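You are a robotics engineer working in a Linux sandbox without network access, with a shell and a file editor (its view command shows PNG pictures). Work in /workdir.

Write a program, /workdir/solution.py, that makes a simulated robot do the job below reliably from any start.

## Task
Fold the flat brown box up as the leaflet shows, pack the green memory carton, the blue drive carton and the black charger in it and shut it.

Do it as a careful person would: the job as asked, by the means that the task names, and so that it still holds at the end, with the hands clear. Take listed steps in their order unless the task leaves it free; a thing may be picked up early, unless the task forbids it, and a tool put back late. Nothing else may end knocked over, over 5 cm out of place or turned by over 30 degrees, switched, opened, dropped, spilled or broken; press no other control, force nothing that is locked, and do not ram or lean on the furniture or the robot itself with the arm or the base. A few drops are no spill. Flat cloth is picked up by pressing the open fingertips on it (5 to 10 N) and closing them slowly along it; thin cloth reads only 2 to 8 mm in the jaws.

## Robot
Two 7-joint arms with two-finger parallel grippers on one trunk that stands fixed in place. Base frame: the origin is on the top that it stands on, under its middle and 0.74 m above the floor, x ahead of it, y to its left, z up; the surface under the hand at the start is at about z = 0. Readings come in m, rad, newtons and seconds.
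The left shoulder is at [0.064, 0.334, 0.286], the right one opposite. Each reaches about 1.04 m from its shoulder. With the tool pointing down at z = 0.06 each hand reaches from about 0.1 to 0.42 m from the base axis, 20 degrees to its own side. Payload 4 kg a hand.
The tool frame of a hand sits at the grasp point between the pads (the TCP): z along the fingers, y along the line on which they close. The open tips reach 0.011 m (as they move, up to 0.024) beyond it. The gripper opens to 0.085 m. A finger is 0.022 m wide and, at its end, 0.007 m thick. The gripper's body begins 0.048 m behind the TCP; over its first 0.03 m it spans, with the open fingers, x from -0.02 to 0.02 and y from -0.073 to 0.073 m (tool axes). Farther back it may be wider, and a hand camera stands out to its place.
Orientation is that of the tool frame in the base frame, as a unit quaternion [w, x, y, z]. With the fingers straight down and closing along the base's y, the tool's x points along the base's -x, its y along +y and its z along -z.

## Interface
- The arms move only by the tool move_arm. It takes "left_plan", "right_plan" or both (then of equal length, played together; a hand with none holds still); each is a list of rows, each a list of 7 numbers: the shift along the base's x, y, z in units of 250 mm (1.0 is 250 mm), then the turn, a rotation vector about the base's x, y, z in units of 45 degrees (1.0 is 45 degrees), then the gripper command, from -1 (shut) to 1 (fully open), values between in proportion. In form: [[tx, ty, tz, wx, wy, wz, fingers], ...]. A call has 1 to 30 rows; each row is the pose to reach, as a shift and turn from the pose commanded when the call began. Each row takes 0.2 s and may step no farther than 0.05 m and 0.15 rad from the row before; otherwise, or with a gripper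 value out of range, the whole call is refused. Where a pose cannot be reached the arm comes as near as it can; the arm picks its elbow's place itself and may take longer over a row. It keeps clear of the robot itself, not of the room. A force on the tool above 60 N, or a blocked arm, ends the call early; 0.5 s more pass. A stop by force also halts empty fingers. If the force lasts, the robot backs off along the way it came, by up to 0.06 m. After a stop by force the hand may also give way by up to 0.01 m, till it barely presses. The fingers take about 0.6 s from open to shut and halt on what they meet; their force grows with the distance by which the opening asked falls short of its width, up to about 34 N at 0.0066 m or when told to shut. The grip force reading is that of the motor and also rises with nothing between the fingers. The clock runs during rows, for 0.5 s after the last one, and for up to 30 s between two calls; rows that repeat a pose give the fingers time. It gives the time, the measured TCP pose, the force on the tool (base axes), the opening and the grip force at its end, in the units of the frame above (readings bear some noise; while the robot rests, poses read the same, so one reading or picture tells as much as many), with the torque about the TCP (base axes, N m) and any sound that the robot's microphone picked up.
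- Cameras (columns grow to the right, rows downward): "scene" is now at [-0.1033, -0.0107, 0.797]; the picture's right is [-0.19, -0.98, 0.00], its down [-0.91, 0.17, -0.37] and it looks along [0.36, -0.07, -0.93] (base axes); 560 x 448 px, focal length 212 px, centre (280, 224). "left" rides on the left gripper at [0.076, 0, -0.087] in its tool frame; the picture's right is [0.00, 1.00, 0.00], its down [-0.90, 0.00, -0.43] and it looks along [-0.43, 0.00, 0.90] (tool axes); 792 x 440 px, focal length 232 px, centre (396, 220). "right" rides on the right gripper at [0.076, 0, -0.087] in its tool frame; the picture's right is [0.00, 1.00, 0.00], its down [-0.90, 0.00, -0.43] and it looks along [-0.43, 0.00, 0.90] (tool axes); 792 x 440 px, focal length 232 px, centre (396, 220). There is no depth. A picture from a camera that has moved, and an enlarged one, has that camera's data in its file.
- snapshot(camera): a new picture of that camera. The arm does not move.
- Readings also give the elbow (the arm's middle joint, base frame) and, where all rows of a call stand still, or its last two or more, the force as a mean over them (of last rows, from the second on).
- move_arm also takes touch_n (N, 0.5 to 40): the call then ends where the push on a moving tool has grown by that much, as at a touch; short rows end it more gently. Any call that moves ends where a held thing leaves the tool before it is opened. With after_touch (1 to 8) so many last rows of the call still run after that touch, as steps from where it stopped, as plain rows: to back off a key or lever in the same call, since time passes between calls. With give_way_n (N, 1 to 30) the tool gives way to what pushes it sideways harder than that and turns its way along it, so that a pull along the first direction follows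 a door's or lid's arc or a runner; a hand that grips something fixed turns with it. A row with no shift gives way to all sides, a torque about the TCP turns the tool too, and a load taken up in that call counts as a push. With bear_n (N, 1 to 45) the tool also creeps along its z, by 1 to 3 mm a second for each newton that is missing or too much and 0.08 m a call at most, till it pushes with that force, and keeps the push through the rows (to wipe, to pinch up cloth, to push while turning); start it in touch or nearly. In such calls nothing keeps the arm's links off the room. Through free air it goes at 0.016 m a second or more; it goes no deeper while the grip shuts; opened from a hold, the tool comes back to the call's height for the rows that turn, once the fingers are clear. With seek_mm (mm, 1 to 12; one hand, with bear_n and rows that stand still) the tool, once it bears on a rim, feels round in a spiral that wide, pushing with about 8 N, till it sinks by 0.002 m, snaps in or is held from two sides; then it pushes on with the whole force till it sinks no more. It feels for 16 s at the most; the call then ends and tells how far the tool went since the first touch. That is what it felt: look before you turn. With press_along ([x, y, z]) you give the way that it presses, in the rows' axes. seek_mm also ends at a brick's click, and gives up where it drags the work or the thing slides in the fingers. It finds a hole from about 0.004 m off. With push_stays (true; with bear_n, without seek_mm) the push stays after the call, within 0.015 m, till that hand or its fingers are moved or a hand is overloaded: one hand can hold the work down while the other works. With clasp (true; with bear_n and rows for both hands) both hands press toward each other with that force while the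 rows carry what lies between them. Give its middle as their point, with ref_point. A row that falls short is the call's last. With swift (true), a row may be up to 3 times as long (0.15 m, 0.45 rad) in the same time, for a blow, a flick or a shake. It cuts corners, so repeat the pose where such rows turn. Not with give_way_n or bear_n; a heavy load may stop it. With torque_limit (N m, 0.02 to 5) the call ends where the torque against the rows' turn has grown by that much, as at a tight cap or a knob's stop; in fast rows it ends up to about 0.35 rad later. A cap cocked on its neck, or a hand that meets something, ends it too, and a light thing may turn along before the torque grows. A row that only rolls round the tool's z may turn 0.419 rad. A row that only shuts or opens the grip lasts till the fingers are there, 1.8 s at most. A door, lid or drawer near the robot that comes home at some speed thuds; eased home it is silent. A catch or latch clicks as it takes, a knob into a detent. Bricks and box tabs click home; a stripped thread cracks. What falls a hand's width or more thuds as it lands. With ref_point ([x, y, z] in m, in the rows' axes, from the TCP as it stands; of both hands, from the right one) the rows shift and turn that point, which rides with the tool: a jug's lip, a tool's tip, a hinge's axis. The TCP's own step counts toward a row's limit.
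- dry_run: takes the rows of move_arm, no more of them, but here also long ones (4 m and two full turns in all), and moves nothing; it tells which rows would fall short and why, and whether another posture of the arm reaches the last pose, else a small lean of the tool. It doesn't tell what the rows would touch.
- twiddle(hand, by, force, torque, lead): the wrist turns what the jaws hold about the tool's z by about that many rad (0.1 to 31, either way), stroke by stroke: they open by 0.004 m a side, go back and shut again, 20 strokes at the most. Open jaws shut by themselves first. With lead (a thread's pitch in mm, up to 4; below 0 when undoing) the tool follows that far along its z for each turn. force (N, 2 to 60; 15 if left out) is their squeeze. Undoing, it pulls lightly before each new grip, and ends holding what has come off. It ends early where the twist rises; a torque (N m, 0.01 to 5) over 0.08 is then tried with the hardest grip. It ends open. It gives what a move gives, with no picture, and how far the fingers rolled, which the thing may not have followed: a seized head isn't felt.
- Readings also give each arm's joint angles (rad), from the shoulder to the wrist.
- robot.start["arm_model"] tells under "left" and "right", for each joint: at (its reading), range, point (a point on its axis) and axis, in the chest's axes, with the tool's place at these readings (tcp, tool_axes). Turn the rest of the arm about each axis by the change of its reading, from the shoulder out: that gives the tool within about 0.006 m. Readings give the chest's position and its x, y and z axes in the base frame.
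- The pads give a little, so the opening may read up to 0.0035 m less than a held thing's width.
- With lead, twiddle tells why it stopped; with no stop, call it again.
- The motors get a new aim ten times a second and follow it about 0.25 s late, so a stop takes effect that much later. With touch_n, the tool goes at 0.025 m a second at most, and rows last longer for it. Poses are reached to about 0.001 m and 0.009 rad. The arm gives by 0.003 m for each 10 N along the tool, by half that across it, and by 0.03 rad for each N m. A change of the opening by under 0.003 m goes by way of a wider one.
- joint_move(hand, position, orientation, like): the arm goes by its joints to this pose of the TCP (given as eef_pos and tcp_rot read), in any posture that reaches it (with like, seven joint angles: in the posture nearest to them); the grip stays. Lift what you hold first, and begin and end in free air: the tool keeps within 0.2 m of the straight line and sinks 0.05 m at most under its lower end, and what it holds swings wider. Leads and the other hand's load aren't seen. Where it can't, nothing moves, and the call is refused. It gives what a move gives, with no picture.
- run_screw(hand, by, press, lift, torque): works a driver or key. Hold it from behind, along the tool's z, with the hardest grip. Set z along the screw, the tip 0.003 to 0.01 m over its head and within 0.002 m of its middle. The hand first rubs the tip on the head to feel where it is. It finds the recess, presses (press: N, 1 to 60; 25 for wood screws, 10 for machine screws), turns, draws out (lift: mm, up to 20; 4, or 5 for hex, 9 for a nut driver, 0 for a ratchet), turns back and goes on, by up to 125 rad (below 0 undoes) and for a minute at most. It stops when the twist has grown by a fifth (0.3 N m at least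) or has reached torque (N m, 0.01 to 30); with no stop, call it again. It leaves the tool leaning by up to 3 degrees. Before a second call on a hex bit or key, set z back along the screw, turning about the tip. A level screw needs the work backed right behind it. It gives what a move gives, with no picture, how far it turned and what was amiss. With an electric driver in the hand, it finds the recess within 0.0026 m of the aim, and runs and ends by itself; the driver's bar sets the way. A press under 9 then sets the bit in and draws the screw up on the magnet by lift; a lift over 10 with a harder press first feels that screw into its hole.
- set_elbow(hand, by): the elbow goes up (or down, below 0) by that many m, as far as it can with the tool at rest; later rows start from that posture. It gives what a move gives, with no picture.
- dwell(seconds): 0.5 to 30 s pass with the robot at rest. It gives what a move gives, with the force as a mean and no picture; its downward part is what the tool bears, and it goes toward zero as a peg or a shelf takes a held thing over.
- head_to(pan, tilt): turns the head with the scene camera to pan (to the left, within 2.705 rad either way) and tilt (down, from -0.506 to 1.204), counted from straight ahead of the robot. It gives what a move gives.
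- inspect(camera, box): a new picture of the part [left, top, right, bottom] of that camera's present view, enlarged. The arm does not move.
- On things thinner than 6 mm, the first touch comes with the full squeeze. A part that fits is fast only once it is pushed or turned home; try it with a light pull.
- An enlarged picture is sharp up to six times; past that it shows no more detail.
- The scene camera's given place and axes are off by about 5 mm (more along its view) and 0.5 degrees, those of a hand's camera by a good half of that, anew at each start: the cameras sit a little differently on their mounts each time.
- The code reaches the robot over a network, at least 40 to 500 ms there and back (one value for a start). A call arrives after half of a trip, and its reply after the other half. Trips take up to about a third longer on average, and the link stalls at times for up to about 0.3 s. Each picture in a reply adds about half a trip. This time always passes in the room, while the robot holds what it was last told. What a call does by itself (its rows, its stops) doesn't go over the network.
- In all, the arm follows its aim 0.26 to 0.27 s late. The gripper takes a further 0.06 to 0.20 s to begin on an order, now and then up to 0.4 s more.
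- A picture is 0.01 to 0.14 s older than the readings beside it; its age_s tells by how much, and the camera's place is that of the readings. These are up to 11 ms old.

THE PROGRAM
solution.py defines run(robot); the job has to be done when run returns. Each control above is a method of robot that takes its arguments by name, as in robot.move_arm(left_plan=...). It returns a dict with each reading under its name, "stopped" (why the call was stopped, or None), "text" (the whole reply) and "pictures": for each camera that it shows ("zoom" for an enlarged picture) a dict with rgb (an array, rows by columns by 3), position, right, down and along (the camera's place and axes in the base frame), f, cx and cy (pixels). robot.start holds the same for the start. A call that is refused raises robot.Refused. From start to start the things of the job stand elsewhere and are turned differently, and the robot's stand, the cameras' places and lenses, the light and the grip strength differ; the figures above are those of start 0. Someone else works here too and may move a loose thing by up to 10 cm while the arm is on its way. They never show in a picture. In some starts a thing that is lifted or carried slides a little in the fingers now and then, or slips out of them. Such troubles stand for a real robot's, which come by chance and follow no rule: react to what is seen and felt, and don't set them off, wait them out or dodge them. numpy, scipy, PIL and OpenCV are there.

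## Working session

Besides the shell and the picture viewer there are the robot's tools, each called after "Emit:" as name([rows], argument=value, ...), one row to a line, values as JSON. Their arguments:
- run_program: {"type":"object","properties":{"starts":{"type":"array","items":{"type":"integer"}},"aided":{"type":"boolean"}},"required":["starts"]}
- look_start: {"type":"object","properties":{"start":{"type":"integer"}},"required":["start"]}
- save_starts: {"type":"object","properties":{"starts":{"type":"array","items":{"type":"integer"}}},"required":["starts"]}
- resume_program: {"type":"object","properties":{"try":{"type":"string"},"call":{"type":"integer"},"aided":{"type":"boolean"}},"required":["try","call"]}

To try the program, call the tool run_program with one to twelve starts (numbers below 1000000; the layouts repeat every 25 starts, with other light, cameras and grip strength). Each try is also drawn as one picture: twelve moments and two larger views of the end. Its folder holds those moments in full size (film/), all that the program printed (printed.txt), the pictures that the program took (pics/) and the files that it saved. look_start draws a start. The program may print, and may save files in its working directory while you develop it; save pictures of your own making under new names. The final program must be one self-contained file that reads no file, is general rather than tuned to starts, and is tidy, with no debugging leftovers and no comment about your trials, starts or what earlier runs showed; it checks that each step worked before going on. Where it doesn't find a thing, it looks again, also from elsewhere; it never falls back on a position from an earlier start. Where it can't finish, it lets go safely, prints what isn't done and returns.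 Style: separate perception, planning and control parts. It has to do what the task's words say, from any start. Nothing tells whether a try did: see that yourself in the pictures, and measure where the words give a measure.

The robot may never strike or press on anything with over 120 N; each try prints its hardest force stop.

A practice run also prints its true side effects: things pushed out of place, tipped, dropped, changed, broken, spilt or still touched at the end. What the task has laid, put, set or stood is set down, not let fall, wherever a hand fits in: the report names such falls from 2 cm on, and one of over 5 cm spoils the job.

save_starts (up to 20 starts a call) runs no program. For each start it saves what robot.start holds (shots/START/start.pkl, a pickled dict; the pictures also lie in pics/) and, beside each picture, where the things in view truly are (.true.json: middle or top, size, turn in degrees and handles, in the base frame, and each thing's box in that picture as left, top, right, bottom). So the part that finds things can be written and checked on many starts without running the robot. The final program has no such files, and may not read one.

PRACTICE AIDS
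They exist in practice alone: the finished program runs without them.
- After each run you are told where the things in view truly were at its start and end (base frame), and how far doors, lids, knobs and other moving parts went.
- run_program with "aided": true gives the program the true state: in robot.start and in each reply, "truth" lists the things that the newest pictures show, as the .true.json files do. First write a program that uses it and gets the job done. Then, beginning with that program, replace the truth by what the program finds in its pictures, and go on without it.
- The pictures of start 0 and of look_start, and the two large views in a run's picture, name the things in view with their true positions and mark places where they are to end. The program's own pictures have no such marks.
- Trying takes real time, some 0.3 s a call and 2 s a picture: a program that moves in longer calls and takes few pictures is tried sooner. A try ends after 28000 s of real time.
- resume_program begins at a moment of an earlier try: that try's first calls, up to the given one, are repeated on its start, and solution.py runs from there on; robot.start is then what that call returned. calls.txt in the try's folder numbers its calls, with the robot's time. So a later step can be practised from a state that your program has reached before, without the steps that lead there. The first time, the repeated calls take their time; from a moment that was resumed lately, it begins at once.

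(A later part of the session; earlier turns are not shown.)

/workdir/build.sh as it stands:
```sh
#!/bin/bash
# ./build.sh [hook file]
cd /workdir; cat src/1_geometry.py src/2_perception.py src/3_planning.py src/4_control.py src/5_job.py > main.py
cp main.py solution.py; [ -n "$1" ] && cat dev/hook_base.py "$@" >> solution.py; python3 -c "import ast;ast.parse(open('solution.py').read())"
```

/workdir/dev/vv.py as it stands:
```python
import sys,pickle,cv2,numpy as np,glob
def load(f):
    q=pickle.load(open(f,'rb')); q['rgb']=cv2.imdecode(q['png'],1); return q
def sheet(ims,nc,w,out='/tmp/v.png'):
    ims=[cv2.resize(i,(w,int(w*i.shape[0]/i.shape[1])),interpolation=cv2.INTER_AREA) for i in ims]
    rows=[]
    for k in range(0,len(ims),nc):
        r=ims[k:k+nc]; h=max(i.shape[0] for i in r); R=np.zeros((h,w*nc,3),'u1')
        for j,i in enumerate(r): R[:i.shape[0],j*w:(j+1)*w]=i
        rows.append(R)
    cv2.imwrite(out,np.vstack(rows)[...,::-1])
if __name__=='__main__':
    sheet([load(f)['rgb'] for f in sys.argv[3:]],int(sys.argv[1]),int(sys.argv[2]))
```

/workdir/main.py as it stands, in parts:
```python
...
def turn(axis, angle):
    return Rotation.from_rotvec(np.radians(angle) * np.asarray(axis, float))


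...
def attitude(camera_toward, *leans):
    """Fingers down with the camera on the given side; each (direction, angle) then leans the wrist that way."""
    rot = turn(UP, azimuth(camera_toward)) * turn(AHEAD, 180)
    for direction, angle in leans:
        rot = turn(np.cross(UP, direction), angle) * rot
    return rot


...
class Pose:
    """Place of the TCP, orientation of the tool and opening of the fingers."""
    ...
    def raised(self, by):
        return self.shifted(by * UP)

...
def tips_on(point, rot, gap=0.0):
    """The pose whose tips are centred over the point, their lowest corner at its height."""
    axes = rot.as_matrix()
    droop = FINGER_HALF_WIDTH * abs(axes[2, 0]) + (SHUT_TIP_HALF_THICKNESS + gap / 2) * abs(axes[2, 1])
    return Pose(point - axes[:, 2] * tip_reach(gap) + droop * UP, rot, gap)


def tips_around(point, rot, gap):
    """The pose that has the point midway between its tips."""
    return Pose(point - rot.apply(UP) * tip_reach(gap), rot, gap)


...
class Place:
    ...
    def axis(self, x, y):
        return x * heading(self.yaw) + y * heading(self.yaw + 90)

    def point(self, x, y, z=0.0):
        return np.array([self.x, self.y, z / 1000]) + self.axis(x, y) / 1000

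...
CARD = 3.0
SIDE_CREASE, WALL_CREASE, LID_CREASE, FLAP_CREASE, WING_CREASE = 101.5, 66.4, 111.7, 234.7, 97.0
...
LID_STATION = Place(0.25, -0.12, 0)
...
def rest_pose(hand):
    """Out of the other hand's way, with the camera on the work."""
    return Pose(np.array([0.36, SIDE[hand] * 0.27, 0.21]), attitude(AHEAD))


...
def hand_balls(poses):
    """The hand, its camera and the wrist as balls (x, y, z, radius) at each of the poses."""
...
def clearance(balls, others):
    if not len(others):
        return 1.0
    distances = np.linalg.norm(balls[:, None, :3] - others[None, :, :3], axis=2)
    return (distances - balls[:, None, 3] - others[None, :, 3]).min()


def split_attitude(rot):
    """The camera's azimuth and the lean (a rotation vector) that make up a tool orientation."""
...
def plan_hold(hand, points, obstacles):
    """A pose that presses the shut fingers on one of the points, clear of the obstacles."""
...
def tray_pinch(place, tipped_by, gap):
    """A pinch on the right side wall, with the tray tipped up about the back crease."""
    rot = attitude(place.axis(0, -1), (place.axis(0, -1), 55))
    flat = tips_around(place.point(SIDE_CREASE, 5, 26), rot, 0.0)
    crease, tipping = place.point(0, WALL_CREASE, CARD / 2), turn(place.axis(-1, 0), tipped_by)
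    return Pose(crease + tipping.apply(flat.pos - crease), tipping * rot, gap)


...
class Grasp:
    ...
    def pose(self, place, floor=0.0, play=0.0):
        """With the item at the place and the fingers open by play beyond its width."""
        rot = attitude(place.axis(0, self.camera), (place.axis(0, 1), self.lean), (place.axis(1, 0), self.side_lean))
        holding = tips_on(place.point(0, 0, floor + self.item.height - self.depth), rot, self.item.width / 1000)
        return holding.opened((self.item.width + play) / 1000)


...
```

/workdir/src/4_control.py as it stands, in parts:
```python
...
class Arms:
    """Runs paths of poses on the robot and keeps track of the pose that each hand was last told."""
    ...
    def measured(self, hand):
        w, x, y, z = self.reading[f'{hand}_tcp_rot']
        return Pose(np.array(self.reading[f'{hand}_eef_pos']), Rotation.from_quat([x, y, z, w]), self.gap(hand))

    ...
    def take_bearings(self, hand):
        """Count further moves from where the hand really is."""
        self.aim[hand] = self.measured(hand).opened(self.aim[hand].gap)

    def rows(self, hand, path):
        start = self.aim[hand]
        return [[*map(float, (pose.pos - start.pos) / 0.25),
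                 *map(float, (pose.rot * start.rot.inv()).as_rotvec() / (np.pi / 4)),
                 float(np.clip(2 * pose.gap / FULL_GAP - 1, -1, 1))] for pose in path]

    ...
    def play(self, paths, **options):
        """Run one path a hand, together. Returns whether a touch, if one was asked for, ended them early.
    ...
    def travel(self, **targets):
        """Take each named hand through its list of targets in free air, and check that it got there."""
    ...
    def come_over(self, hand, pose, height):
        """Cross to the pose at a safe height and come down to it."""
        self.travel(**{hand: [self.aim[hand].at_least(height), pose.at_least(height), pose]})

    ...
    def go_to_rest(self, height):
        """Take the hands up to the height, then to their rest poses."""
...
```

Emit:
run_program(starts=[7,0,3], aided=true)

```text
start 7: the program ran to its end; ended at 709 s after 382 calls; force stops 1, the hardest at 60 N; side effects: none; picture: runs/058_start7/film.png
truly, at the start (base frame, m): flat brown box middle [0.209, 0.06, 0.002], turned 96.0 degrees; green memory carton middle [0.183, -0.207, 0.009], turned -156.0 degrees; flat brown box inside top [0.207, 0.06, 0.003], turned 96.0 degrees; blue drive carton middle [0.061, -0.209, 0.009], turned -80.0 degrees; black charger middle [0.19, 0.451, 0.012], turned -146.0 degrees; flat brown box left front ear middle [0.313, -0.053, 0.002], turned to -0.0 degrees (shut 90.0, open 0.0); flat brown box inner wall middle [0.349, 0.075, 0.002], turned to -0.0 degrees (shut 90.0, open 0.0); flat brown box wall top middle [0.324, 0.072, 0.002], turned to -0.0 degrees (shut 90.0, open 0.0); flat brown box left side middle [0.222, -0.063, 0.002], turned to 0.0 degrees (shut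 90.0, open 0.0); flat brown box front wall middle [0.298, 0.07, 0.002], turned to -0.0 degrees (shut 90.0, open 0.0); flat brown box right front ear middle [0.287, 0.193, 0.002], turned to -0.0 degrees (shut 90.0, open 0.0)
truly, at the end (base frame, m): flat brown box middle [0.25, -0.121, 0.002], turned 0.0 degrees; green memory carton middle [0.3, -0.377, 0.009], turned 90.0 degrees; flat brown box inside top [0.25, -0.119, 0.003], turned 0.0 degrees; blue drive carton middle [0.311, -0.444, 0.009], turned -94.0 degrees; black charger middle [0.277, 0.308, 0.012], turned 90.0 degrees; flat brown box wall top middle [0.25, -0.185, 0.047], turned to 88.3 degrees (shut 90.0, open 0.0); flat brown box lid flap middle [0.25, 0.112, 0.084], turned to 0.7 degrees (shut 90.0, open 0.0); flat brown box front wall middle [0.25, -0.188, 0.024], turned to 89.3 degrees (shut 90.0, open 0.0); flat brown box inner wall middle [0.25, -0.181, 0.025], turned to 90.8 degrees (shut 90.0, open 0.0); flat brown box right side middle [0.351, -0.121, 0.024], turned to 90.6 degrees (shut 90.0, open 0.0); flat brown box right lid wing middle [0.363, 0.043, 0.05], turned to 0.7 degrees (shut 90.0, open 0.0); flat brown box right back ear middle [0.326, -0.056, 0.024], turned to 86.2 degrees (shut 90.0, open 0.0); flat brown box lid middle [0.25, 0.041, 0.049], turned to -0.7 degrees (shut 90.0, open 0.0); flat brown box left side middle [0.148, -0.121, 0.024], turned to 89.1 degrees (shut 90.0, open 0.0); screw rack middle [0.19, -0.455, 0.007], turned 90.0 degrees; flat brown box back wall middle [0.25, -0.034, 0.012], turned to 26.8 degrees (shut 90.0, open 0.0)
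truly, parts that move: flat brown box left front ear turns from 90 (shut) to 0 (open) degrees: -0 at the start, -1.1 to 149.3 on the way, 89.6 at the end; flat brown box inner wall turns from 90 (shut) to 0 (open) degrees: -0 at the start, -0 to 108.5 on the way, 90.8 at the end; flat brown box wall top turns from 90 (shut) to 0 (open) degrees: -0 at the start, -0 to 99 on the way, 88.3 at the end; flat brown box left side turns from 90 (shut) to 0 (open) degrees: 0 at the start, 0 to 134.8 on the way, 89.1 at the end; flat brown box front wall turns from 90 (shut) to 0 (open) degrees: -0 at the start, -0.3 to 90.7 on the way, 89.3 at the end; flat brown box right front ear turns from 90 (shut) to 0 (open) degrees: -0 at the start, -6.6 to 146.6 on the way, 89.6 at the end; flat brown box right side turns from 90 (shut) to 0 (open) degrees: 0 at the start, 0 to 137.6 on the way, 90.6 at the end; flat brown box right back ear turns from 90 (shut) to 0 (open) degrees: 0 at the start, -6.6 to 149.8 on the way, 86.2 at the end
[0 #1][1 #5][2 #15][3 #55][4 #92][5 #116][6 #132][7 #148]fold in the left front ear: the left front ear stands at 66 degrees
[8 #183][9 #199]raise the front wall: the front wall stands at 26 degrees
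[10 #280][11 #318]fold up the back wall: the right hand did not get to its place
fold up the back wall: a move was stopped: stopped in row 5 (left hand): the force on the tool passed its limit at 60 N (the readings are from after the stop); the commanded pose is now the measured one
fold up the back wall: the box has moved
FAILED at 11

start 0: the program ran to its end; ended at 711 s after 343 calls; force stops 0; side effects: none; picture: runs/058_start0/film.png
truly, at the start (base frame, m): flat brown box middle [0.151, -0.158, 0.002], turned -84.0 degrees; green memory carton middle [0.135, 0.138, 0.009], turned 39.0 degrees; flat brown box inside top [0.153, -0.158, 0.003], turned -84.0 degrees; blue drive carton middle [0.324, 0.077, 0.009], turned -166.0 degrees; black charger middle [0.165, -0.354, 0.012], turned -40.0 degrees; hole punch lever middle [0.52, -0.592, 0.058], turned to -0.0 degrees (shut 0.0, open 16.0); leaflet middle [0.533, -0.134, 0.133], turned -87.0 degrees; hole punch middle [0.53, -0.59, 0.019], turned -82.0 degrees; rubber stamp middle [0.56, -0.45, 0.039], turned -110.0 degrees; flat brown box lid flap middle [0.402, -0.131, 0.002], turned to 0.0 degrees (shut 90.0, open 0.0); flat brown box lid middle [0.323, -0.139, 0.002], turned to -0.0 degrees (shut 90.0, open 0.0); flat brown box left lid wing middle [0.314, -0.026, 0.002], turned to 0.0 degrees (shut 90.0, open 0.0); flat brown box right lid wing middle [0.338, -0.252, 0.002], turned to 0.0 degrees (shut 90.0, open 0.0); flat brown box back wall middle [0.24, -0.148, 0.002], turned to -0.0 degrees (shut 90.0, open 0.0); flat brown box left back ear middle [0.226, -0.025, 0.002], turned to 0.0 degrees (shut 90.0, open 0.0); flat brown box right back ear middle [0.253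, -0.272, 0.002], turned to 0.0 degrees (shut 90.0, open 0.0)
truly, at the end (base frame, m): flat brown box middle [0.249, 0.121, 0.002], turned -180.0 degrees; green memory carton middle [0.37, 0.447, 0.009], turned 90.0 degrees; flat brown box inside top [0.249, 0.119, 0.003], turned -180.0 degrees; blue drive carton middle [0.319, 0.375, 0.009], turned -90.0 degrees; black charger middle [0.3, -0.368, 0.012], turned -90.0 degrees; flat brown box wall top middle [0.249, 0.184, 0.047], turned to 76.2 degrees (shut 90.0, open 0.0); flat brown box lid flap middle [0.251, -0.113, 0.084], turned to 0.3 degrees (shut 90.0, open 0.0); flat brown box front wall middle [0.249, 0.187, 0.024], turned to 89.6 degrees (shut 90.0, open 0.0); flat brown box inner wall middle [0.249, 0.18, 0.026], turned to 102.6 degrees (shut 90.0, open 0.0); flat brown box left side middle [0.351, 0.121, 0.024], turned to 90.2 degrees (shut 90.0, open 0.0); small screwdriver middle [0.231, 0.439, 0.076], turned -90.0 degrees; leaflet middle [0.537, -0.133, 0.133], turned -89.0 degrees; duct tape middle [0.53, 0.31, 0.024], turned -90.0 degrees; flat brown box left lid wing middle [0.364, -0.044, 0.049], turned to 1.4 degrees (shut 90.0, open 0.0); flat brown box left back ear middle [0.326, 0.056, 0.024], turned to 86.1 degrees (shut 90.0, open 0.0); screwdriver stand middle [0.23, 0.44, 0.023], turned -90.0 degrees
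truly, parts that move: hole punch lever turns from 0 (shut) to 16 (open) degrees: -0 at the start, -0 to -0 on the way, -0 at the end; flat brown box lid flap turns from 90 (shut) to 0 (open) degrees: 0 at the start, 0 to 0.3 on the way, 0.3 at the end; flat brown box lid turns from 90 (shut) to 0 (open) degrees: -0 at the start, -0.4 to 20.7 on the way, 3.6 at the end; flat brown box left lid wing turns from 90 (shut) to 0 (open) degrees: 0 at the start, 0 to 1.4 on the way, 1.4 at the end; flat brown box right lid wing turns from 90 (shut) to 0 (open) degrees: 0 at the start, 0 to 0.6 on the way, 0.6 at the end; flat brown box back wall turns from 90 (shut) to 0 (open) degrees: -0 at the start, -0.5 to 69 on the way, 23 at the end; flat brown box left back ear turns from 90 (shut) to 0 (open) degrees: 0 at the start, -3.8 to 148.5 on the way, 86.1 at the end; flat brown box right back ear turns from 90 (shut) to 0 (open) degrees: 0 at the start, -0.8 to 150.3 on the way, 86.9 at the end
[0 #1][1 #5][2 #15]clear the bench: the blue drive carton is not where it was
[3 #66][4 #101][5 #136][6 #152][7 #168][8 #184][9 #200][10 #242]roll the inner wall over and latch it: the inner wall did not come up against the front wall
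[11 #295]fold up the back wall: the right hand did not get to its place
fold up the back wall: the box has moved
fold up the back wall: the box has moved
FAILED at 11

start 3: the program ran to its end; ended at 232 s after 98 calls; force stops 0; side effects: none; picture: runs/058_start3/film.png
truly, at the start (base frame, m): flat brown box middle [0.271, -0.031, 0.002], turned 80.0 degrees; green memory carton middle [0.016, -0.199, 0.009], turned -125.0 degrees; flat brown box inside top [0.269, -0.03, 0.003], turned 80.0 degrees; blue drive carton middle [0.168, -0.406, 0.009], turned -4.0 degrees; black charger middle [0.204, 0.31, 0.012], turned 174.0 degrees; flat brown box right front ear middle [0.383, 0.075, 0.002], turned to -0.0 degrees (shut 90.0, open 0.0); flat brown box inner wall middle [0.409, -0.055, 0.002], turned to -0.0 degrees (shut 90.0, open 0.0); flat brown box wall top middle [0.384, -0.051, 0.002], turned to -0.0 degrees (shut 90.0, open 0.0); flat brown box front wall middle [0.359, -0.046, 0.002], turned to -0.0 degrees (shut 90.0, open 0.0); flat brown box right side middle [0.293, 0.091, 0.002], turned to 0.0 degrees (shut 90.0, open 0.0); flat brown box left front ear middle [0.339, -0.169, 0.002], turned to -0.0 degrees (shut 90.0, open 0.0); flat brown box right back ear middle [0.205, 0.107, 0.002], turned to 0.0 degrees (shut 90.0, open 0.0); screw rack middle [0.24, -0.605, 0.007], turned 90.0 degrees
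truly, at the end (base frame, m): flat brown box middle [0.271, -0.031, 0.002], turned 80.0 degrees; green memory carton middle [0.013, -0.199, 0.009], turned -124.0 degrees; flat brown box inside top [0.269, -0.03, 0.003], turned 80.0 degrees; blue drive carton middle [0.3, -0.375, 0.009], turned 90.0 degrees; black charger middle [0.303, 0.308, 0.012], turned -90.0 degrees; flat brown box left front ear middle [0.339, -0.169, 0.002], turned to -0.0 degrees (shut 90.0, open 0.0); flat brown box left side middle [0.249, -0.153, 0.002], turned to 0.0 degrees (shut 90.0, open 0.0); flat brown box right side middle [0.293, 0.091, 0.002], turned to 0.0 degrees (shut 90.0, open 0.0); flat brown box right front ear middle [0.383, 0.075, 0.002], turned to -0.0 degrees (shut 90.0, open 0.0); flat brown box inner wall middle [0.409, -0.055, 0.002], turned to -0.0 degrees (shut 90.0, open 0.0); flat brown box wall top middle [0.384, -0.051, 0.002], turned to -0.0 degrees (shut 90.0, open 0.0); flat brown box front wall middle [0.359, -0.046, 0.002], turned to -0.0 degrees (shut 90.0, open 0.0); flat brown box right back ear middle [0.205, 0.107, 0.002], turned to 0.0 degrees (shut 90.0, open 0.0); flat brown box left back ear middle [0.162, -0.137, 0.002], turned to 0.0 degrees (shut 90.0, open 0.0); flat brown box right lid wing middle [0.117, 0.112, 0.002], turned to 0.0 degrees (shut 90.0, open 0.0); flat brown box back wall middle [0.183, -0.015, 0.002], turned to -0.0 degrees (shut 90.0, open 0.0)
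truly, parts that move: flat brown box right front ear turns from 90 (shut) to 0 (open) degrees: -0 at the start, -0 to -0 on the way, -0 at the end; flat brown box inner wall turns from 90 (shut) to 0 (open) degrees: -0 at the start, -0 to -0 on the way, -0 at the end; flat brown box wall top turns from 90 (shut) to 0 (open) degrees: -0 at the start, -0 to -0 on the way, -0 at the end; flat brown box front wall turns from 90 (shut) to 0 (open) degrees: -0 at the start, -0 to -0 on the way, -0 at the end; flat brown box right side turns from 90 (shut) to 0 (open) degrees: 0 at the start, 0 to 0 on the way, 0 at the end; flat brown box left front ear turns from 90 (shut) to 0 (open) degrees: -0 at the start, -0 to -0 on the way, -0 at the end; flat brown box right back ear turns from 90 (shut) to 0 (open) degrees: 0 at the start, 0 to 0 on the way, 0 at the end; flat brown box left side turns from 90 (shut) to 0 (open) degrees: 0 at the start, 0 to 0 on the way, 0 at the end
[0 #1][1 #5][2 #15]clear the bench: the left hand did not get to its place
clear the bench: the left hand did not get to its place
clear the bench: the left hand did not get to its place
FAILED at 2
```

```bash
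cd /workdir && cat > lg.sh <<'E'
#!/bin/bash
# ./lg.sh RUNDIR from_step [nlines]
awk -v s="[$2]" 'index($0,s)==1{p=1} p' /workdir/runs/$1/log.txt | head -${3:-40} | cut -c1-${4:-170} | sed 's/ move / /; s/the commanded pose.*//; s/  */ /g'
E
chmod +x lg.sh; ./lg.sh 058_start7 11 44; ./lg.sh 058_start3 2 200 | tail -32 | head -14
```

```text
[11] #318 t591 r545 fold up the back wall
319 slide_by_pinch:1487 r[249,-99,105] F[1,-1,0] g40.0 | [0.245, -0.035] -2.0 
322 slide_by_pinch:1489 r[252,-100,45] F[1,-1,0] g40.0 | [0.245, -0.035] -2.0 
323 slide_by_pinch:1491 r[252,-100,45] F[0,-1,0] g9.6 | [0.244, -0.036] -2.0 
324 slide_by_pinch:1492 r[259,-182,45] F[0,0,0] g9.6 | [0.249, -0.119] 0.0 
325 slide_by_pinch:1493 r[259,-182,45] F[1,1,0] g39.5 | [0.249, -0.119] 0.0 
326 slide_by_pinch:1494 r[258,-182,106] F[1,1,1] g39.5 | [0.249, -0.119] 0.0 
327 look:1308 r[361,-272,209] F[0,-1,0] g0.0 | [0.249, -0.119] 0.0 
 #330 look (250,-119,0.3) err 0.5,-0.3,0.3
331 hold:1530 l[219,72,40] F[1,0,0] g0.0 | [0.249, -0.119] 0.0 
332 hold:1530 l[220,71,27] F[0,0,1] g0.0 stopped in row 7 (left hand): the force on the tool changed by as much | [0.249, -0.119] 0.0 
333 hold:1530 l[220,71,26] F[-2,3,19] g0.0 | [0.249, -0.119] 0.0 
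336 pinch_tray:1706 r[351,-181,74] F[0,0,0] g39.8 | [0.249, -0.119] 0.0 
337 pinch_tray:1707 r[351,-135,40] F[0,0,0] g39.8 | [0.249, -0.119] 0.0 
338 pinch_tray:1708 r[351,-134,40] F[1,0,0] g2.9 | [0.249, -0.119] 0.0 
339 fold_back_wall:1724 r[351,-32,90] F[2,-5,3] g2.9 | [0.249, -0.068] 0.0 rbe=89 bw=76
340 dwel fold_back_wall:1725 l[220,71,26] F[0,3,25] g0.0 r[351,-32,90] F[3,-4,4] g2.9 | [0.25, -0.068] 0.0 
341 fold_back_wall:1726 r[349,-94,95] F[-2,5,-7] g3.1 | [0.248, -0.104] -1.0 rbe=86 bw=23 l=15
342 release_tray:1711 r[349,-94,94] F[0,0,0] g39.8 | [0.248, -0.11] -1.0 bw=31 l=0
343 release_tray:1712 r[351,-102,152] F[0,0,0] g39.8 | [0.248, -0.11] -1.0 
344 fold_back_wall:1728 l[220,71,79] F[0,0,0] g0.0 | [0.248, -0.11] -1.0 
345 look:1308 l[359,270,210] F[0,0,0] g0.0 r[359,-291,217] F[-1,-1,0] g0.1 | [0.248, -0.11] -1.0 
346 let_go:1384 r[359,-270,210] F[0,0,0] g0.1 | [0.248, -0.11] -1.0 
 #349 look (247,-120,-0.4) bw 30/31 tilt 31
350 hold:1530 l[218,69,39] F[-1,0,1] g0.0 | [0.248, -0.11] -1.0 
351 hold:1530 l[219,70,27] F[0,1,1] g0.0 stopped in row 6 (left hand): the force on the tool changed by as much | [0.248, -0.11] -1.0 
352 hold:1530 l[219,70,26] F[-1,2,19] g0.0 | [0.248, -0.11] -1.0 
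355 pinch_tray:1706 r[349,-191,77] F[-2,-10,6] g41.3 | [0.248, -0.113] 0.0 bw=26
356 pinch_tray:1707 r[355,-157,45] F[0,0,0] g42.4 stopped in row 5 (left hand): the force on the tool passed its limit a | [0.257, -0.081] 5.0 bw=25
357 let_go:1379 l[218,76,77] F[0,0,0] g0.0 | [0.257, -0.083] 5.0 
358 let_go:1378 r[356,-157,46] F[0,-1,0] g56.5 | [0.257, -0.083] 5.0 
359 let_go:1379 r[355,-198,76] F[0,0,0] g56.5 | [0.257, -0.088] 5.0 
360 let_go:1384 l[360,271,209] F[0,0,0] g0.0 r[361,-269,210] F[0,0,0] g0.4 | [0.257, -0.088] 5.0 
 #363 look (258,-88,5.5) err 0.7,-0.4,0.5 bw 24/25
364 slide_by_pinch:1487 r[270,-151,104] F[0,0,0] g40.1 | [0.257, -0.088] 5.0 
367 slide_by_pinch:1489 r[272,-151,46] F[0,1,0] g40.1 | [0.257, -0.088] 5.0 
368 slide_by_pinch:1491 r[272,-151,46] F[0,0,0] g9.5 | [0.257, -0.088] 5.0 
369 slide_by_pinch:1492 r[258,-184,47] F[0,1,0] g9.5 | [0.25, -0.121] 0.0 
370 slide_by_pinch:1493 r[258,-184,47] F[-1,0,0] g39.7 | [0.25, -0.121] 0.0 
371 slide_by_pinch:1494 r[258,-184,106] F[0,0,0] g39.7 | [0.25, -0.121] 0.0 
372 look:1308 r[362,-269,210] F[1,0,0] g0.0 | [0.25, -0.121] 0.0 
 #375 look (250,-122,0.5) err -0.2,-0.8,0.5
376 hold:1530 l[217,66,40] F[0,-1,0] g0.0 | [0.25, -0.116] 0.0 
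377 hold:1530 l[218,68,27] F[1,1,1] g0.0 stopped in row 7 (left hand): the force on the tool changed by as much | [0.25, -0.114] 0.0 
63 take:1409 l[15,-196,86] F[0,0,0] g75.5 | [0.271, -0.031] 80.0 
65 take:1415 l[17,-197,56] F[0,0,0] g61.4 | [0.271, -0.031] 80.0 
66 take:1416 l[14,-197,29] F[0,0,1] g61.4 | [0.271, -0.031] 80.0 
67 take:1418 l[15,-198,30] F[0,0,1] g39.3 | [0.271, -0.031] 80.0 
68 set_down:1425 l[188,155,72] F[0,-1,0] g39.3 | [0.271, -0.031] 80.0 
69 set_down:1425 l[194,165,72] F[-1,0,0] g39.3 | [0.271, -0.031] 80.0 
70 set_down:1425 l[15,-199,63] F[0,0,0] g39.3 | [0.271, -0.031] 80.0 
71 set_down:1428 l[12,-198,30] F[0,0,1] g39.3 stopped in row 9 (left hand): the force on the tool changed by as much | [0.271, -0.031] 80.0 
72 set_down:1431 l[12,-198,30] F[0,0,0] g49.1 | [0.271, -0.031] 80.0 
73 set_down:1432 l[10,-198,92] F[0,0,0] g49.1 | [0.271, -0.031] 80.0 
74 let_go:1378 l[10,-198,92] F[1,0,0] g65.1 | [0.271, -0.031] 80.0 
75 let_go:1379 l[10,-197,140] F[0,0,0] g65.1 | [0.271, -0.031] 80.0 
76 let_go:1384 l[337,243,205] F[0,0,0] g0.3 | [0.271, -0.031] 80.0 
77 let_go:1384 l[362,273,209] F[0,0,0] g0.3 | [0.271, -0.031] 80.0 
```

```bash
cd /workdir && ./lg.sh 058_start7 9 70 | sed -n '9,40p' | cut -c1-130; echo; grep -E "^\[7\]" -A4 runs/058_start7/looks.txt;  ./lg.sh 058_start0 10 56 | cut -c1-130 | grep -v "hold:\|let_go"
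```

```text
 #211 look (242,-40,-0.0) err -1.0,-0.9,-0.0 ls 80/78 rs 73/82
212 hold:1530 l[280,0,42] F[0,-1,0] g0.0 | [0.243, -0.039] 0.0 
213 hold:1530 l[282,0,29] F[0,2,1] g0.0 stopped in row 6 (left hand): the force on the tool changed by as much | [0.243, -0.039] 0
214 hold:1530 l[281,0,28] F[-2,2,15] g0.0 | [0.243, -0.039] 0.0 
217 wedge:1536 r[249,-220,30] F[0,0,1] g0.3 | [0.243, -0.039] 0.0 
218 wedge:1537 r[248,-220,26] F[0,0,-1] g0.3 | [0.243, -0.039] 0.0 
219 dwel wedge:1538 l[282,0,28] F[-2,4,35] g0.0 r[249,-220,26] F[0,0,0] g0.3 | [0.243, -0.039] 0.0 
220 wedge:1541 r[250,-211,25] F[1,-7,0] g0.3 | [0.243, -0.039] 0.0 
221 dwel wedge:1542 l[282,0,28] F[-2,4,34] g0.0 r[250,-211,25] F[2,-6,0] g0.3 | [0.243, -0.039] 0.0 
222 wedge:1541 r[250,-211,25] F[2,-7,0] g0.3 | [0.243, -0.039] 0.0 
223 dwel wedge:1542 l[282,0,28] F[-3,4,35] g0.0 r[250,-211,25] F[2,-7,0] g0.3 | [0.243, -0.039] 0.0 
224 raise_front:1614 r[249,-197,61] F[2,-10,5] g0.3 | [0.243, -0.039] 0.0 iw=15 wt=27 fw=3
225 dwel raise_front:1615 l[282,0,28] F[-2,5,34] g0.0 r[249,-197,60] F[0,-9,4] g0.3 | [0.243, -0.039] 0.0 
226 raise_front:1616 r[250,-225,97] F[1,0,0] g0.3 | [0.243, -0.039] 0.0 iw=2 wt=10 fw=0
227 raise_front:1622 r[248,-220,100] F[0,0,0] g41.6 | [0.243, -0.039] 0.0 
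228 raise_front:1623 r[247,-220,38] F[1,0,0] g41.6 | [0.243, -0.039] 0.0 
229 raise_front:1624 r[246,-191,38] F[-3,-20,5] g45.5 | [0.243, -0.037] -1.0 
230 raise_front:1625 r[242,-194,43] F[-8,-31,18] g7.6 | [0.245, -0.03] -2.0 iw=14 wt=21 rbe=86
231 raise_front:1626 r[247,-99,99] F[-5,-4,7] g6.0 | [0.245, -0.031] -2.0 iw=18 wt=54 fw=52
232 dwel raise_front:1627 l[285,5,28] F[2,14,35] g0.0 r[247,-99,98] F[-4,-5,6] g6.0 | [0.246, -0.032] -1.0 
233 raise_front:1628 r[246,-155,86] F[-4,-2,4] g4.4 | [0.246, -0.033] -1.0 iw=15 wt=49 fw=22
234 raise_front:1629 r[245,-156,86] F[0,-1,0] g30.0 | [0.246, -0.033] -1.0 iw=8 wt=30 fw=28
235 raise_front:1630 r[260,-177,128] F[0,0,0] g30.0 | [0.246, -0.033] -1.0 
236 raise_front:1631 l[279,-1,75] F[0,0,0] g0.0 | [0.244, -0.035] -2.0 
237 look:1308 l[360,272,211] F[0,-1,0] g0.0 r[359,-270,209] F[-1,0,0] g0.0 | [0.244, -0.035] -2.0 
 #240 look (243,-35,-1.4) err -0.9,-0.4,0.6 fw 26/28 wt 26/30 iw 14/8
 #243 look (243,-36,-1.4) err -0.8,-0.7,0.6 fw 25/28 wt 37/30 iw 5/8
244 hold:1530 l[286,3,42] F[1,0,0] g0.0 | [0.244, -0.035] -2.0 
245 hold:1530 l[282,2,29] F[0,0,1] g0.0 stopped in row 7 (left hand): the force on the tool changed by as much | [0.244, -0.035] -
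246 hold:1530 l[282,2,29] F[-2,1,15] g0.0 | [0.244, -0.035] -2.0 
249 wedge:1536 r[244,-218,40] F[0,1,1] g0.0 | [0.244, -0.035] -2.0 
250 wedge:1537 r[248,-215,34] F[0,1,-1] g0.0 | [0.244, -0.035] -2.0 

[7] #148 t280 r258 fold in the left front ear
  #163 look (238,1,89.7) err -1.2,-0.7,-0.3 ls 77/76 lfe 66/87
  #167 look (238,1,89.7) err -1.3,-0.7,-0.3 lfe 73/87
  #182 look (238,1,89.6) err -1.0,-1.2,-0.4 ls 76/75 lfe 84/89
[8] #183 t345 r319 fold in the left back ear
[10] #242 t496 r448 roll the inner wall over and latch it
248 bend_inner_wall:1643 l[247,201,86] F[0,0,0] g0.0 | [0.241, 0.041] -180.0 
249 bend_inner_wall:1644 l[246,146,91] F[-1,1,0] g0.0 | [0.241, 0.041] -180.0 fw=68 wt=16 iw=3
250 bend_inner_wall:1646 l[247,102,71] F[-2,-8,38] g0.0 | [0.241, 0.041] -180.0 rs=92 ls=92 lfe=109 rfe=110 fw=86 wt=95 iw=5
251 dwel bend_inner_wall:1647 l[247,103,70] F[-1,-5,37] g0.0 r[280,4,28] F[2,-4,34] g0.0 | [0.241, 0.042] -180.0 
252 bend_inner_wall:1648 l[246,195,117] F[0,0,0] g0.0 | [0.241, 0.042] -180.0 rs=80 ls=81 lfe=85 rfe=86 fw=54 wt=54 iw=3
253 roll_inner_wall:1653 l[242,184,57] F[0,-1,0] g40.0 | [0.241, 0.042] -180.0 
254 roll_inner_wall:1658 l[250,91,60] F[1,5,13] g42.1 | [0.241, 0.042] -180.0 rs=92 ls=92 lfe=101 rfe=101 fw=91 wt=92 iw=14
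255 roll_inner_wall:1658 l[249,91,35] F[-2,8,14] g43.4 | [0.241, 0.042] -180.0 lfe=92 rfe=92 wt=99 iw=51
256 roll_inner_wall:1660 l[249,93,35] F[-3,1,12] g39.7 | [0.241, 0.042] -180.0 iw=57
257 roll_inner_wall:1660 l[250,94,37] F[0,4,4] g37.1 | [0.241, 0.042] -180.0 lfe=90 rfe=90
258 roll_inner_wall:1660 l[251,97,41] F[1,4,13] g26.4 | [0.241, 0.042] -180.0 
259 roll_inner_wall:1660 l[251,98,39] F[2,3,2] g23.2 | [0.241, 0.042] -180.0 iw=59
260 roll_inner_wall:1660 l[251,101,40] F[2,1,1] g20.2 | [0.241, 0.042] -180.0 rs=89 ls=89 fw=89 wt=88 iw=74
261 roll_inner_wall:1662 l[250,101,40] F[3,1,-3] g18.6 | [0.241, 0.042] -179.0 wt=82 iw=82
262 roll_inner_wall:1662 l[250,102,42] F[2,-2,-5] g16.8 | [0.24, 0.042] -179.0 wt=79 iw=89
263 roll_inner_wall:1662 l[250,103,42] F[2,0,-6] g15.7 | [0.24, 0.042] -179.0 wt=76 iw=93
264 dwel roll_inner_wall:1663 l[250,103,42] F[3,-1,-6] g15.1 r[279,4,29] F[0,-5,35] g0.0 | [0.24, 0.042] -179.0 iw=95
 #271 look (240,-41,-0.6) err 0.0,0.1,0.4 fw 99/90 wt 22/78 iw 66/101
277 bend_inner_wall:1643 l[244,200,85] F[0,0,-1] g0.0 | [0.24, 0.041] -179.0 wt=79 iw=100
278 bend_inner_wall:1644 l[246,147,91] F[-1,0,1] g0.0 | [0.24, 0.041] -179.0 
279 bend_inner_wall:1646 l[247,102,70] F[-2,-8,29] g0.0 click, click | [0.24, 0.041] -179.0 wt=81 iw=98
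280 dwel bend_inner_wall:1647 l[247,102,70] F[-1,-7,29] g0.0 r[278,2,28] F[0,-3,33] g0.0 | [0.24, 0.041] -179.0 
281 bend_inner_wall:1648 l[245,196,119] F[0,0,0] g0.0 | [0.24, 0.042] -180.0 
282 press_wall_top:1679 l[245,104,87] F[-1,0,0] g0.0 | [0.24, 0.042] -180.0 
283 press_wall_top:1681 l[248,104,79] F[0,0,0] g0.0 | [0.24, 0.042] -180.0 
284 press_wall_top:1681 l[248,105,76] F[-1,0,-1] g0.0 | [0.24, 0.042] -180.0 
285 press_wall_top:1681 l[249,105,75] F[-1,1,3] g0.0 | [0.24, 0.042] -180.0 
286 press_wall_top:1681 l[249,104,74] F[-2,1,13] g0.0 | [0.24, 0.042] -180.0 
287 press_wall_top:1681 l[248,104,74] F[-2,1,19] g0.0 | [0.24, 0.042] -180.0 fw=91 wt=83 iw=96
288 press_wall_top:1681 l[249,104,74] F[-3,2,26] g0.0 | [0.24, 0.042] -180.0 wt=89 iw=90
289 press_wall_top:1684 l[249,104,104] F[0,1,0] g0.0 | [0.24, 0.042] -180.0 
290 latch_front:1696 r[277,0,77] F[0,0,0] g0.0 | [0.24, 0.042] -180.0 
291 look:1308 l[362,272,210] F[1,0,0] g0.0 r[361,-268,208] F[0,-1,0] g0.0 | [0.24, 0.042] -180.0 
 #294 look (240,-42,-0.4) err 0.2,-0.0,-0.4 fw 91/89
295 dwel l[362,272,210] F[0,0,0] g0.0 r[361,-268,208] F[0,0,0] g0.0 | [0.24, 0.042] -180.0 
[11] #295 t609 r553 fold up the back wall
296 slide_by_pinch:1487 l[243,106,105] F[0,0,0] g39.8 | [0.24, 0.042] -180.0 
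299 slide_by_pinch:1489 l[249,104,45] F[0,0,0] g39.8 | [0.24, 0.042] -180.0 
300 slide_by_pinch:1491 l[249,104,45] F[0,0,0] g9.5 | [0.241, 0.04] -179.0 
301 slide_by_pinch:1492 l[259,182,45] F[1,-1,1] g9.5 | [0.25, 0.119] -180.0 
302 slide_by_pinch:1493 l[259,182,45] F[0,0,0] g40.7 | [0.25, 0.119] -180.0 
303 slide_by_pinch:1494 l[259,182,106] F[1,0,1] g40.7 | [0.25, 0.119] -180.0 
304 look:1308 l[361,272,209] F[-1,0,1] g0.0 | [0.25, 0.119] -180.0 
 #307 look (250,-119,-0.4) err -0.0,-0.1,-0.4
```

```bash
cd /workdir && cat > dev/hook_roll.py <<'E'
def run(robot):
    a=Arms(robot); a.go_to_rest(0); place=LID_STATION; right,back=place.axis(1,0),place.axis(0,1)
    def tp(t,lean,cam):
        rot = attitude(place.axis(0, cam), (place.axis(0, -1), lean))
        flat = tips_around(place.point(SIDE_CREASE, 5, 26), rot, 0.0)
        crease, tipping = place.point(0, WALL_CREASE, CARD / 2), turn(place.axis(-1, 0), t)
        return Pose(crease + tipping.apply(flat.pos - crease), tipping * rot, 0).raised(0.02)
    old=plan_hold('left',[place.point(-30, 190, CARD), place.point(-45, 200, CARD)],hand_balls([tray_pinch(place,t,0) for t in np.linspace(0,94,15)]))
    print(old.pos,old.wrist,split_attitude(old.rot))
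    holds={'old':old,'x-75':tips_on(place.point(-75,215,3),attitude(back)),'x-75f':tips_on(place.point(-75,215,3),attitude(right)),'x-75l':tips_on(place.point(-75,205,3),attitude(back,(back,-10),(right,-5)))}
    for hn,h in holds.items():
        a.come_over('left',h.raised(0.02),0.12)
        for lean,cam in ((55,-1),(68,1)):
            a.come_over('right',tp(0,lean,cam),0.12)
            path=[tp(t,lean,cam) for t in np.linspace(0,98,15)]
            r=robot.dry_run(right_plan=a.rows('right',path)); txt=r['text'][:230].replace('\n',' ')
            a.play({'right':path}); m=a.measured('right'); l=a.measured('left')
            print(hn,lean,'short %.0f mm %.1f deg; left off %.0f'%(1000*np.linalg.norm(m.pos-path[-1].pos),np.degrees((m.rot*path[-1].rot.inv()).magnitude()),1000*np.linalg.norm(l.pos-h.raised(0.02).pos)),np.round(a.reading['right_joint angles'],1),'ball %.3f'%clearance(hand_balls([l]),hand_balls(path)),txt)
            a.take_bearings('right'); a.travel(right=[rest_pose('right')])
E
./build.sh dev/hook_roll.py
```

```text
(no output)
```

Emit:
run_program(starts=[7], aided=true)

```text
start 7: the program ran to its end; ended at 143 s after 37 calls; force stops 0; side effects: none; picture: runs/059_start7/film.png
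truly, at the start (base frame, m): flat brown box middle [0.209, 0.06, 0.002], turned 96.0 degrees; green memory carton middle [0.183, -0.207, 0.009], turned -156.0 degrees; flat brown box inside top [0.207, 0.06, 0.003], turned 96.0 degrees; blue drive carton middle [0.061, -0.209, 0.009], turned -80.0 degrees; black charger middle [0.19, 0.451, 0.012], turned -146.0 degrees; flat brown box left front ear middle [0.313, -0.053, 0.002], turned to -0.0 degrees (shut 90.0, open 0.0); flat brown box inner wall middle [0.349, 0.075, 0.002], turned to -0.0 degrees (shut 90.0, open 0.0); flat brown box wall top middle [0.324, 0.072, 0.002], turned to -0.0 degrees (shut 90.0, open 0.0); flat brown box left side middle [0.222, -0.063, 0.002], turned to 0.0 degrees (shut 90.0, open 0.0); flat brown box front wall middle [0.298, 0.07, 0.002], turned to -0.0 degrees (shut 90.0, open 0.0); flat brown box right front ear middle [0.287, 0.193, 0.002], turned to -0.0 degrees (shut 90.0, open 0.0)
truly, at the end (base frame, m): flat brown box middle [0.209, 0.06, 0.002], turned 96.0 degrees; green memory carton middle [0.183, -0.207, 0.009], turned -156.0 degrees; flat brown box inside top [0.207, 0.06, 0.003], turned 96.0 degrees; blue drive carton middle [0.061, -0.209, 0.009], turned -80.0 degrees; flat brown box back wall middle [0.12, 0.051, 0.002], turned to -0.0 degrees (shut 90.0, open 0.0); flat brown box right side middle [0.196, 0.184, 0.002], turned to 0.0 degrees (shut 90.0, open 0.0); flat brown box right back ear middle [0.108, 0.174, 0.002], turned to 0.0 degrees (shut 90.0, open 0.0); flat brown box front wall middle [0.298, 0.07, 0.002], turned to -0.0 degrees (shut 90.0, open 0.0); flat brown box lid middle [0.037, 0.042, 0.002], turned to -0.0 degrees (shut 90.0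, open 0.0); flat brown box wall top middle [0.324, 0.072, 0.002], turned to -0.0 degrees (shut 90.0, open 0.0); flat brown box left side middle [0.222, -0.063, 0.002], turned to 0.0 degrees (shut 90.0, open 0.0); flat brown box left back ear middle [0.134, -0.072, 0.002], turned to 0.0 degrees (shut 90.0, open 0.0); flat brown box right front ear middle [0.287, 0.193, 0.002], turned to -0.0 degrees (shut 90.0, open 0.0); flat brown box right lid wing middle [0.022, 0.155, 0.002], turned to 0.0 degrees (shut 90.0, open 0.0); flat brown box inner wall middle [0.349, 0.075, 0.002], turned to -0.0 degrees (shut 90.0, open 0.0); flat brown box left front ear middle [0.313, -0.053, 0.002], turned to -0.0 degrees (shut 90.0, open 0.0)
truly, parts that move: flat brown box left front ear turns from 90 (shut) to 0 (open) degrees: -0 at the start, -0 to -0 on the way, -0 at the end; flat brown box inner wall turns from 90 (shut) to 0 (open) degrees: -0 at the start, -0 to -0 on the way, -0 at the end; flat brown box wall top turns from 90 (shut) to 0 (open) degrees: -0 at the start, -0 to -0 on the way, -0 at the end; flat brown box left side turns from 90 (shut) to 0 (open) degrees: 0 at the start, 0 to 0 on the way, 0 at the end; flat brown box front wall turns from 90 (shut) to 0 (open) degrees: -0 at the start, -0 to -0 on the way, -0 at the end; flat brown box right front ear turns from 90 (shut) to 0 (open) degrees: -0 at the start, -0 to -0 on the way, -0 at the end; flat brown box right side turns from 90 (shut) to 0 (open) degrees: 0 at the start, 0 to 0 on the way, 0 at the end; flat brown box right back ear turns from 90 (shut) to 0 (open) degrees: 0 at the start, 0 to 0 on the way, 0 at the end
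[0.22  0.07  0.027] [0.22  0.07  0.337] (np.float64(-89.99999999999999), array([0., 0., 0.]))
old 55 short 12 mm 7.2 deg; left off 1 [ 1.   0.9 -0.1  1.3  0.4  1.5 -2.8] ball 0.019 right hand would fall short: row 15 (row 15: the arm would meet the other arm; short by 0.011 m and 0.122 rad; another posture of the arm reaches the last pose)
old 68 short 2 mm 0.3 deg; left off 1 [ 0.7  0.9 -0.5  1.4  0.6  1.5  0.1] ball 0.026 every row is in reach
x-75 55 short 4 mm 0.2 deg; left off 2 [ 1.1  1.   0.2  1.2  0.2  1.6 -2.7] ball 0.067 every row is in reach
x-75 68 short 2 mm 0.4 deg; left off 2 [ 1.   0.8 -0.   1.4  0.3  1.3  0.4] ball 0.077 every row is in reach
x-75f 55 short 1 mm 0.3 deg; left off 1 [ 1.1  1.   0.1  1.2  0.2  1.6 -2.7] ball 0.033 every row is in reach
x-75f 68 short 3 mm 0.3 deg; left off 1 [ 1.   0.8 -0.1  1.4  0.3  1.4  0.4] ball 0.038 every row is in reach
x-75l 55 short 1 mm 0.3 deg; left off 2 [ 1.2  1.   0.2  1.2  0.2  1.6 -2.7] ball 0.064 every row is in reach
x-75l 68 short 2 mm 0.2 deg; left off 2 [1.  0.8 0.  1.4 0.3 1.4 0.4] ball 0.073 every row is in reach
```

```bash
cd /workdir && ./lg.sh 058_start0 2 8 | cut -c1-120; python3 - <<'E'
import sys; sys.path.insert(0,'/workdir/dev')
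import vv,glob
for f in sorted(glob.glob('runs/058_start0/v/00[0-4]*.pkl')):
    p=vv.load(f); t=p['truth']; print(f[-8:-4],p['camera'][0],[(t[n]['centre'][:2],t[n]['yaw']) for n in t if n=='blue drive carton'],end=' ')
E
./lg.sh 058_start7 10 20 | cut -c1-130 | grep -v hold:; python3 dev/vv.py 2 700 runs/058_start0/v/00{06,17}.pkl
```

```text
[2] #15 t30 r24 clear the bench
16 take:1409 l[326,76,84] F[0,0,0] g71.7 | [0.151, -0.158] -84.0 
18 let_go:1378 l[326,76,85] F[-1,0,1] g85.3 | [0.151, -0.158] -84.0 
19 let_go:1379 l[325,76,136] F[0,0,1] g85.3 | [0.151, -0.158] -84.0 
20 let_go:1384 l[361,271,210] F[0,0,0] g0.0 | [0.151, -0.158] -84.0 
 #23 look (151,158,-96.3) err 0.3,-0.4,-0.3
24 take:1409 l[346,124,87] F[0,1,-1] g72.6 | [0.151, -0.158] -84.0 
26 take:1415 l[347,124,53] F[0,-1,0] g58.4 | [0.151, -0.158] -84.0 
0004 s [([0.324, 0.077], -166.0)] 0006 s [([0.324, 0.077], -166.0)] 0007 r [([0.324, 0.077], -166.0)] 0008 l [([0.324, 0.077], -166.0)] 0010 r [([0.324, 0.077], -166.0)] 0013 l [([0.324, 0.077], -166.0)] 0017 l [([0.347, 0.125], -163.0)] 0021 s [([0.347, 0.125], -163.0)] 0022 r [([0.347, 0.125], -163.0)] 0023 l [([0.347, 0.125], -163.0)] 0025 l [([0.347, 0.125], -163.0)] 0034 s [([0.319, 0.375], -90.0)] 0035 r [([0.319, 0.375], -90.0)] 0036 l [([0.319, 0.375], -90.0)] 0038 r [([0.319, 0.375], -90.0)] 0041 r [([0.319, 0.375], -90.0)] [10] #280 t527 r489 roll the inner wall over and latch it
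286 bend_inner_wall:1643 r[246,-197,85] F[0,0,1] g0.0 | [0.244, -0.035] -2.0 
287 bend_inner_wall:1644 r[247,-139,92] F[0,0,0] g0.0 | [0.244, -0.035] -2.0 wt=33 fw=57
288 bend_inner_wall:1646 r[249,-95,70] F[-1,9,24] g0.0 | [0.245, -0.035] -2.0 iw=20 wt=90 ls=90 fw=80 rfe=89 rs=90
289 dwel bend_inner_wall:1647 l[283,4,28] F[-2,3,35] g0.0 r[249,-95,70] F[0,9,24] g0.0 | [0.245, -0.035] -2.0 
290 bend_inner_wall:1648 r[246,-190,120] F[0,0,0] g0.0 | [0.245, -0.035] -2.0 iw=9 wt=51 ls=80 fw=48 rfe=85 rs=82
291 roll_inner_wall:1653 r[243,-177,60] F[0,0,0] g40.0 | [0.245, -0.035] -2.0 
292 roll_inner_wall:1658 r[251,-85,56] F[1,-3,6] g42.3 | [0.245, -0.035] -2.0 lfe=96 iw=18 wt=94 ls=91 fw=91 rfe=96 rs=91
293 roll_inner_wall:1658 r[250,-84,33] F[0,-4,10] g45.4 | [0.245, -0.035] -2.0 lfe=92 iw=51 wt=99 rfe=92
294 roll_inner_wall:1660 r[250,-86,33] F[-2,2,7] g41.1 | [0.245, -0.035] -2.0 iw=57
295 roll_inner_wall:1660 r[251,-88,37] F[0,-2,7] g35.8 | [0.245, -0.035] -2.0 lfe=90 rfe=90
296 roll_inner_wall:1660 r[252,-91,40] F[2,-2,8] g25.3 | [0.245, -0.035] -2.0 
297 roll_inner_wall:1660 r[252,-92,38] F[3,-1,0] g24.1 | [0.245, -0.035] -2.0 
298 roll_inner_wall:1660 r[251,-94,38] F[2,4,-3] g21.8 | [0.245, -0.035] -2.0 iw=65 wt=94 fw=89
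299 roll_inner_wall:1662 r[251,-94,39] F[3,2,-5] g20.6 | [0.245, -0.036] -2.0 iw=72 wt=90 ls=89 rs=89
300 roll_inner_wall:1662 r[251,-95,41] F[2,4,-8] g19.1 | [0.245, -0.036] -2.0 iw=79 wt=85
301 roll_inner_wall:1662 r[251,-97,43] F[3,1,-7] g14.1 | [0.244, -0.036] -2.0 iw=99 wt=73 bw=2
```

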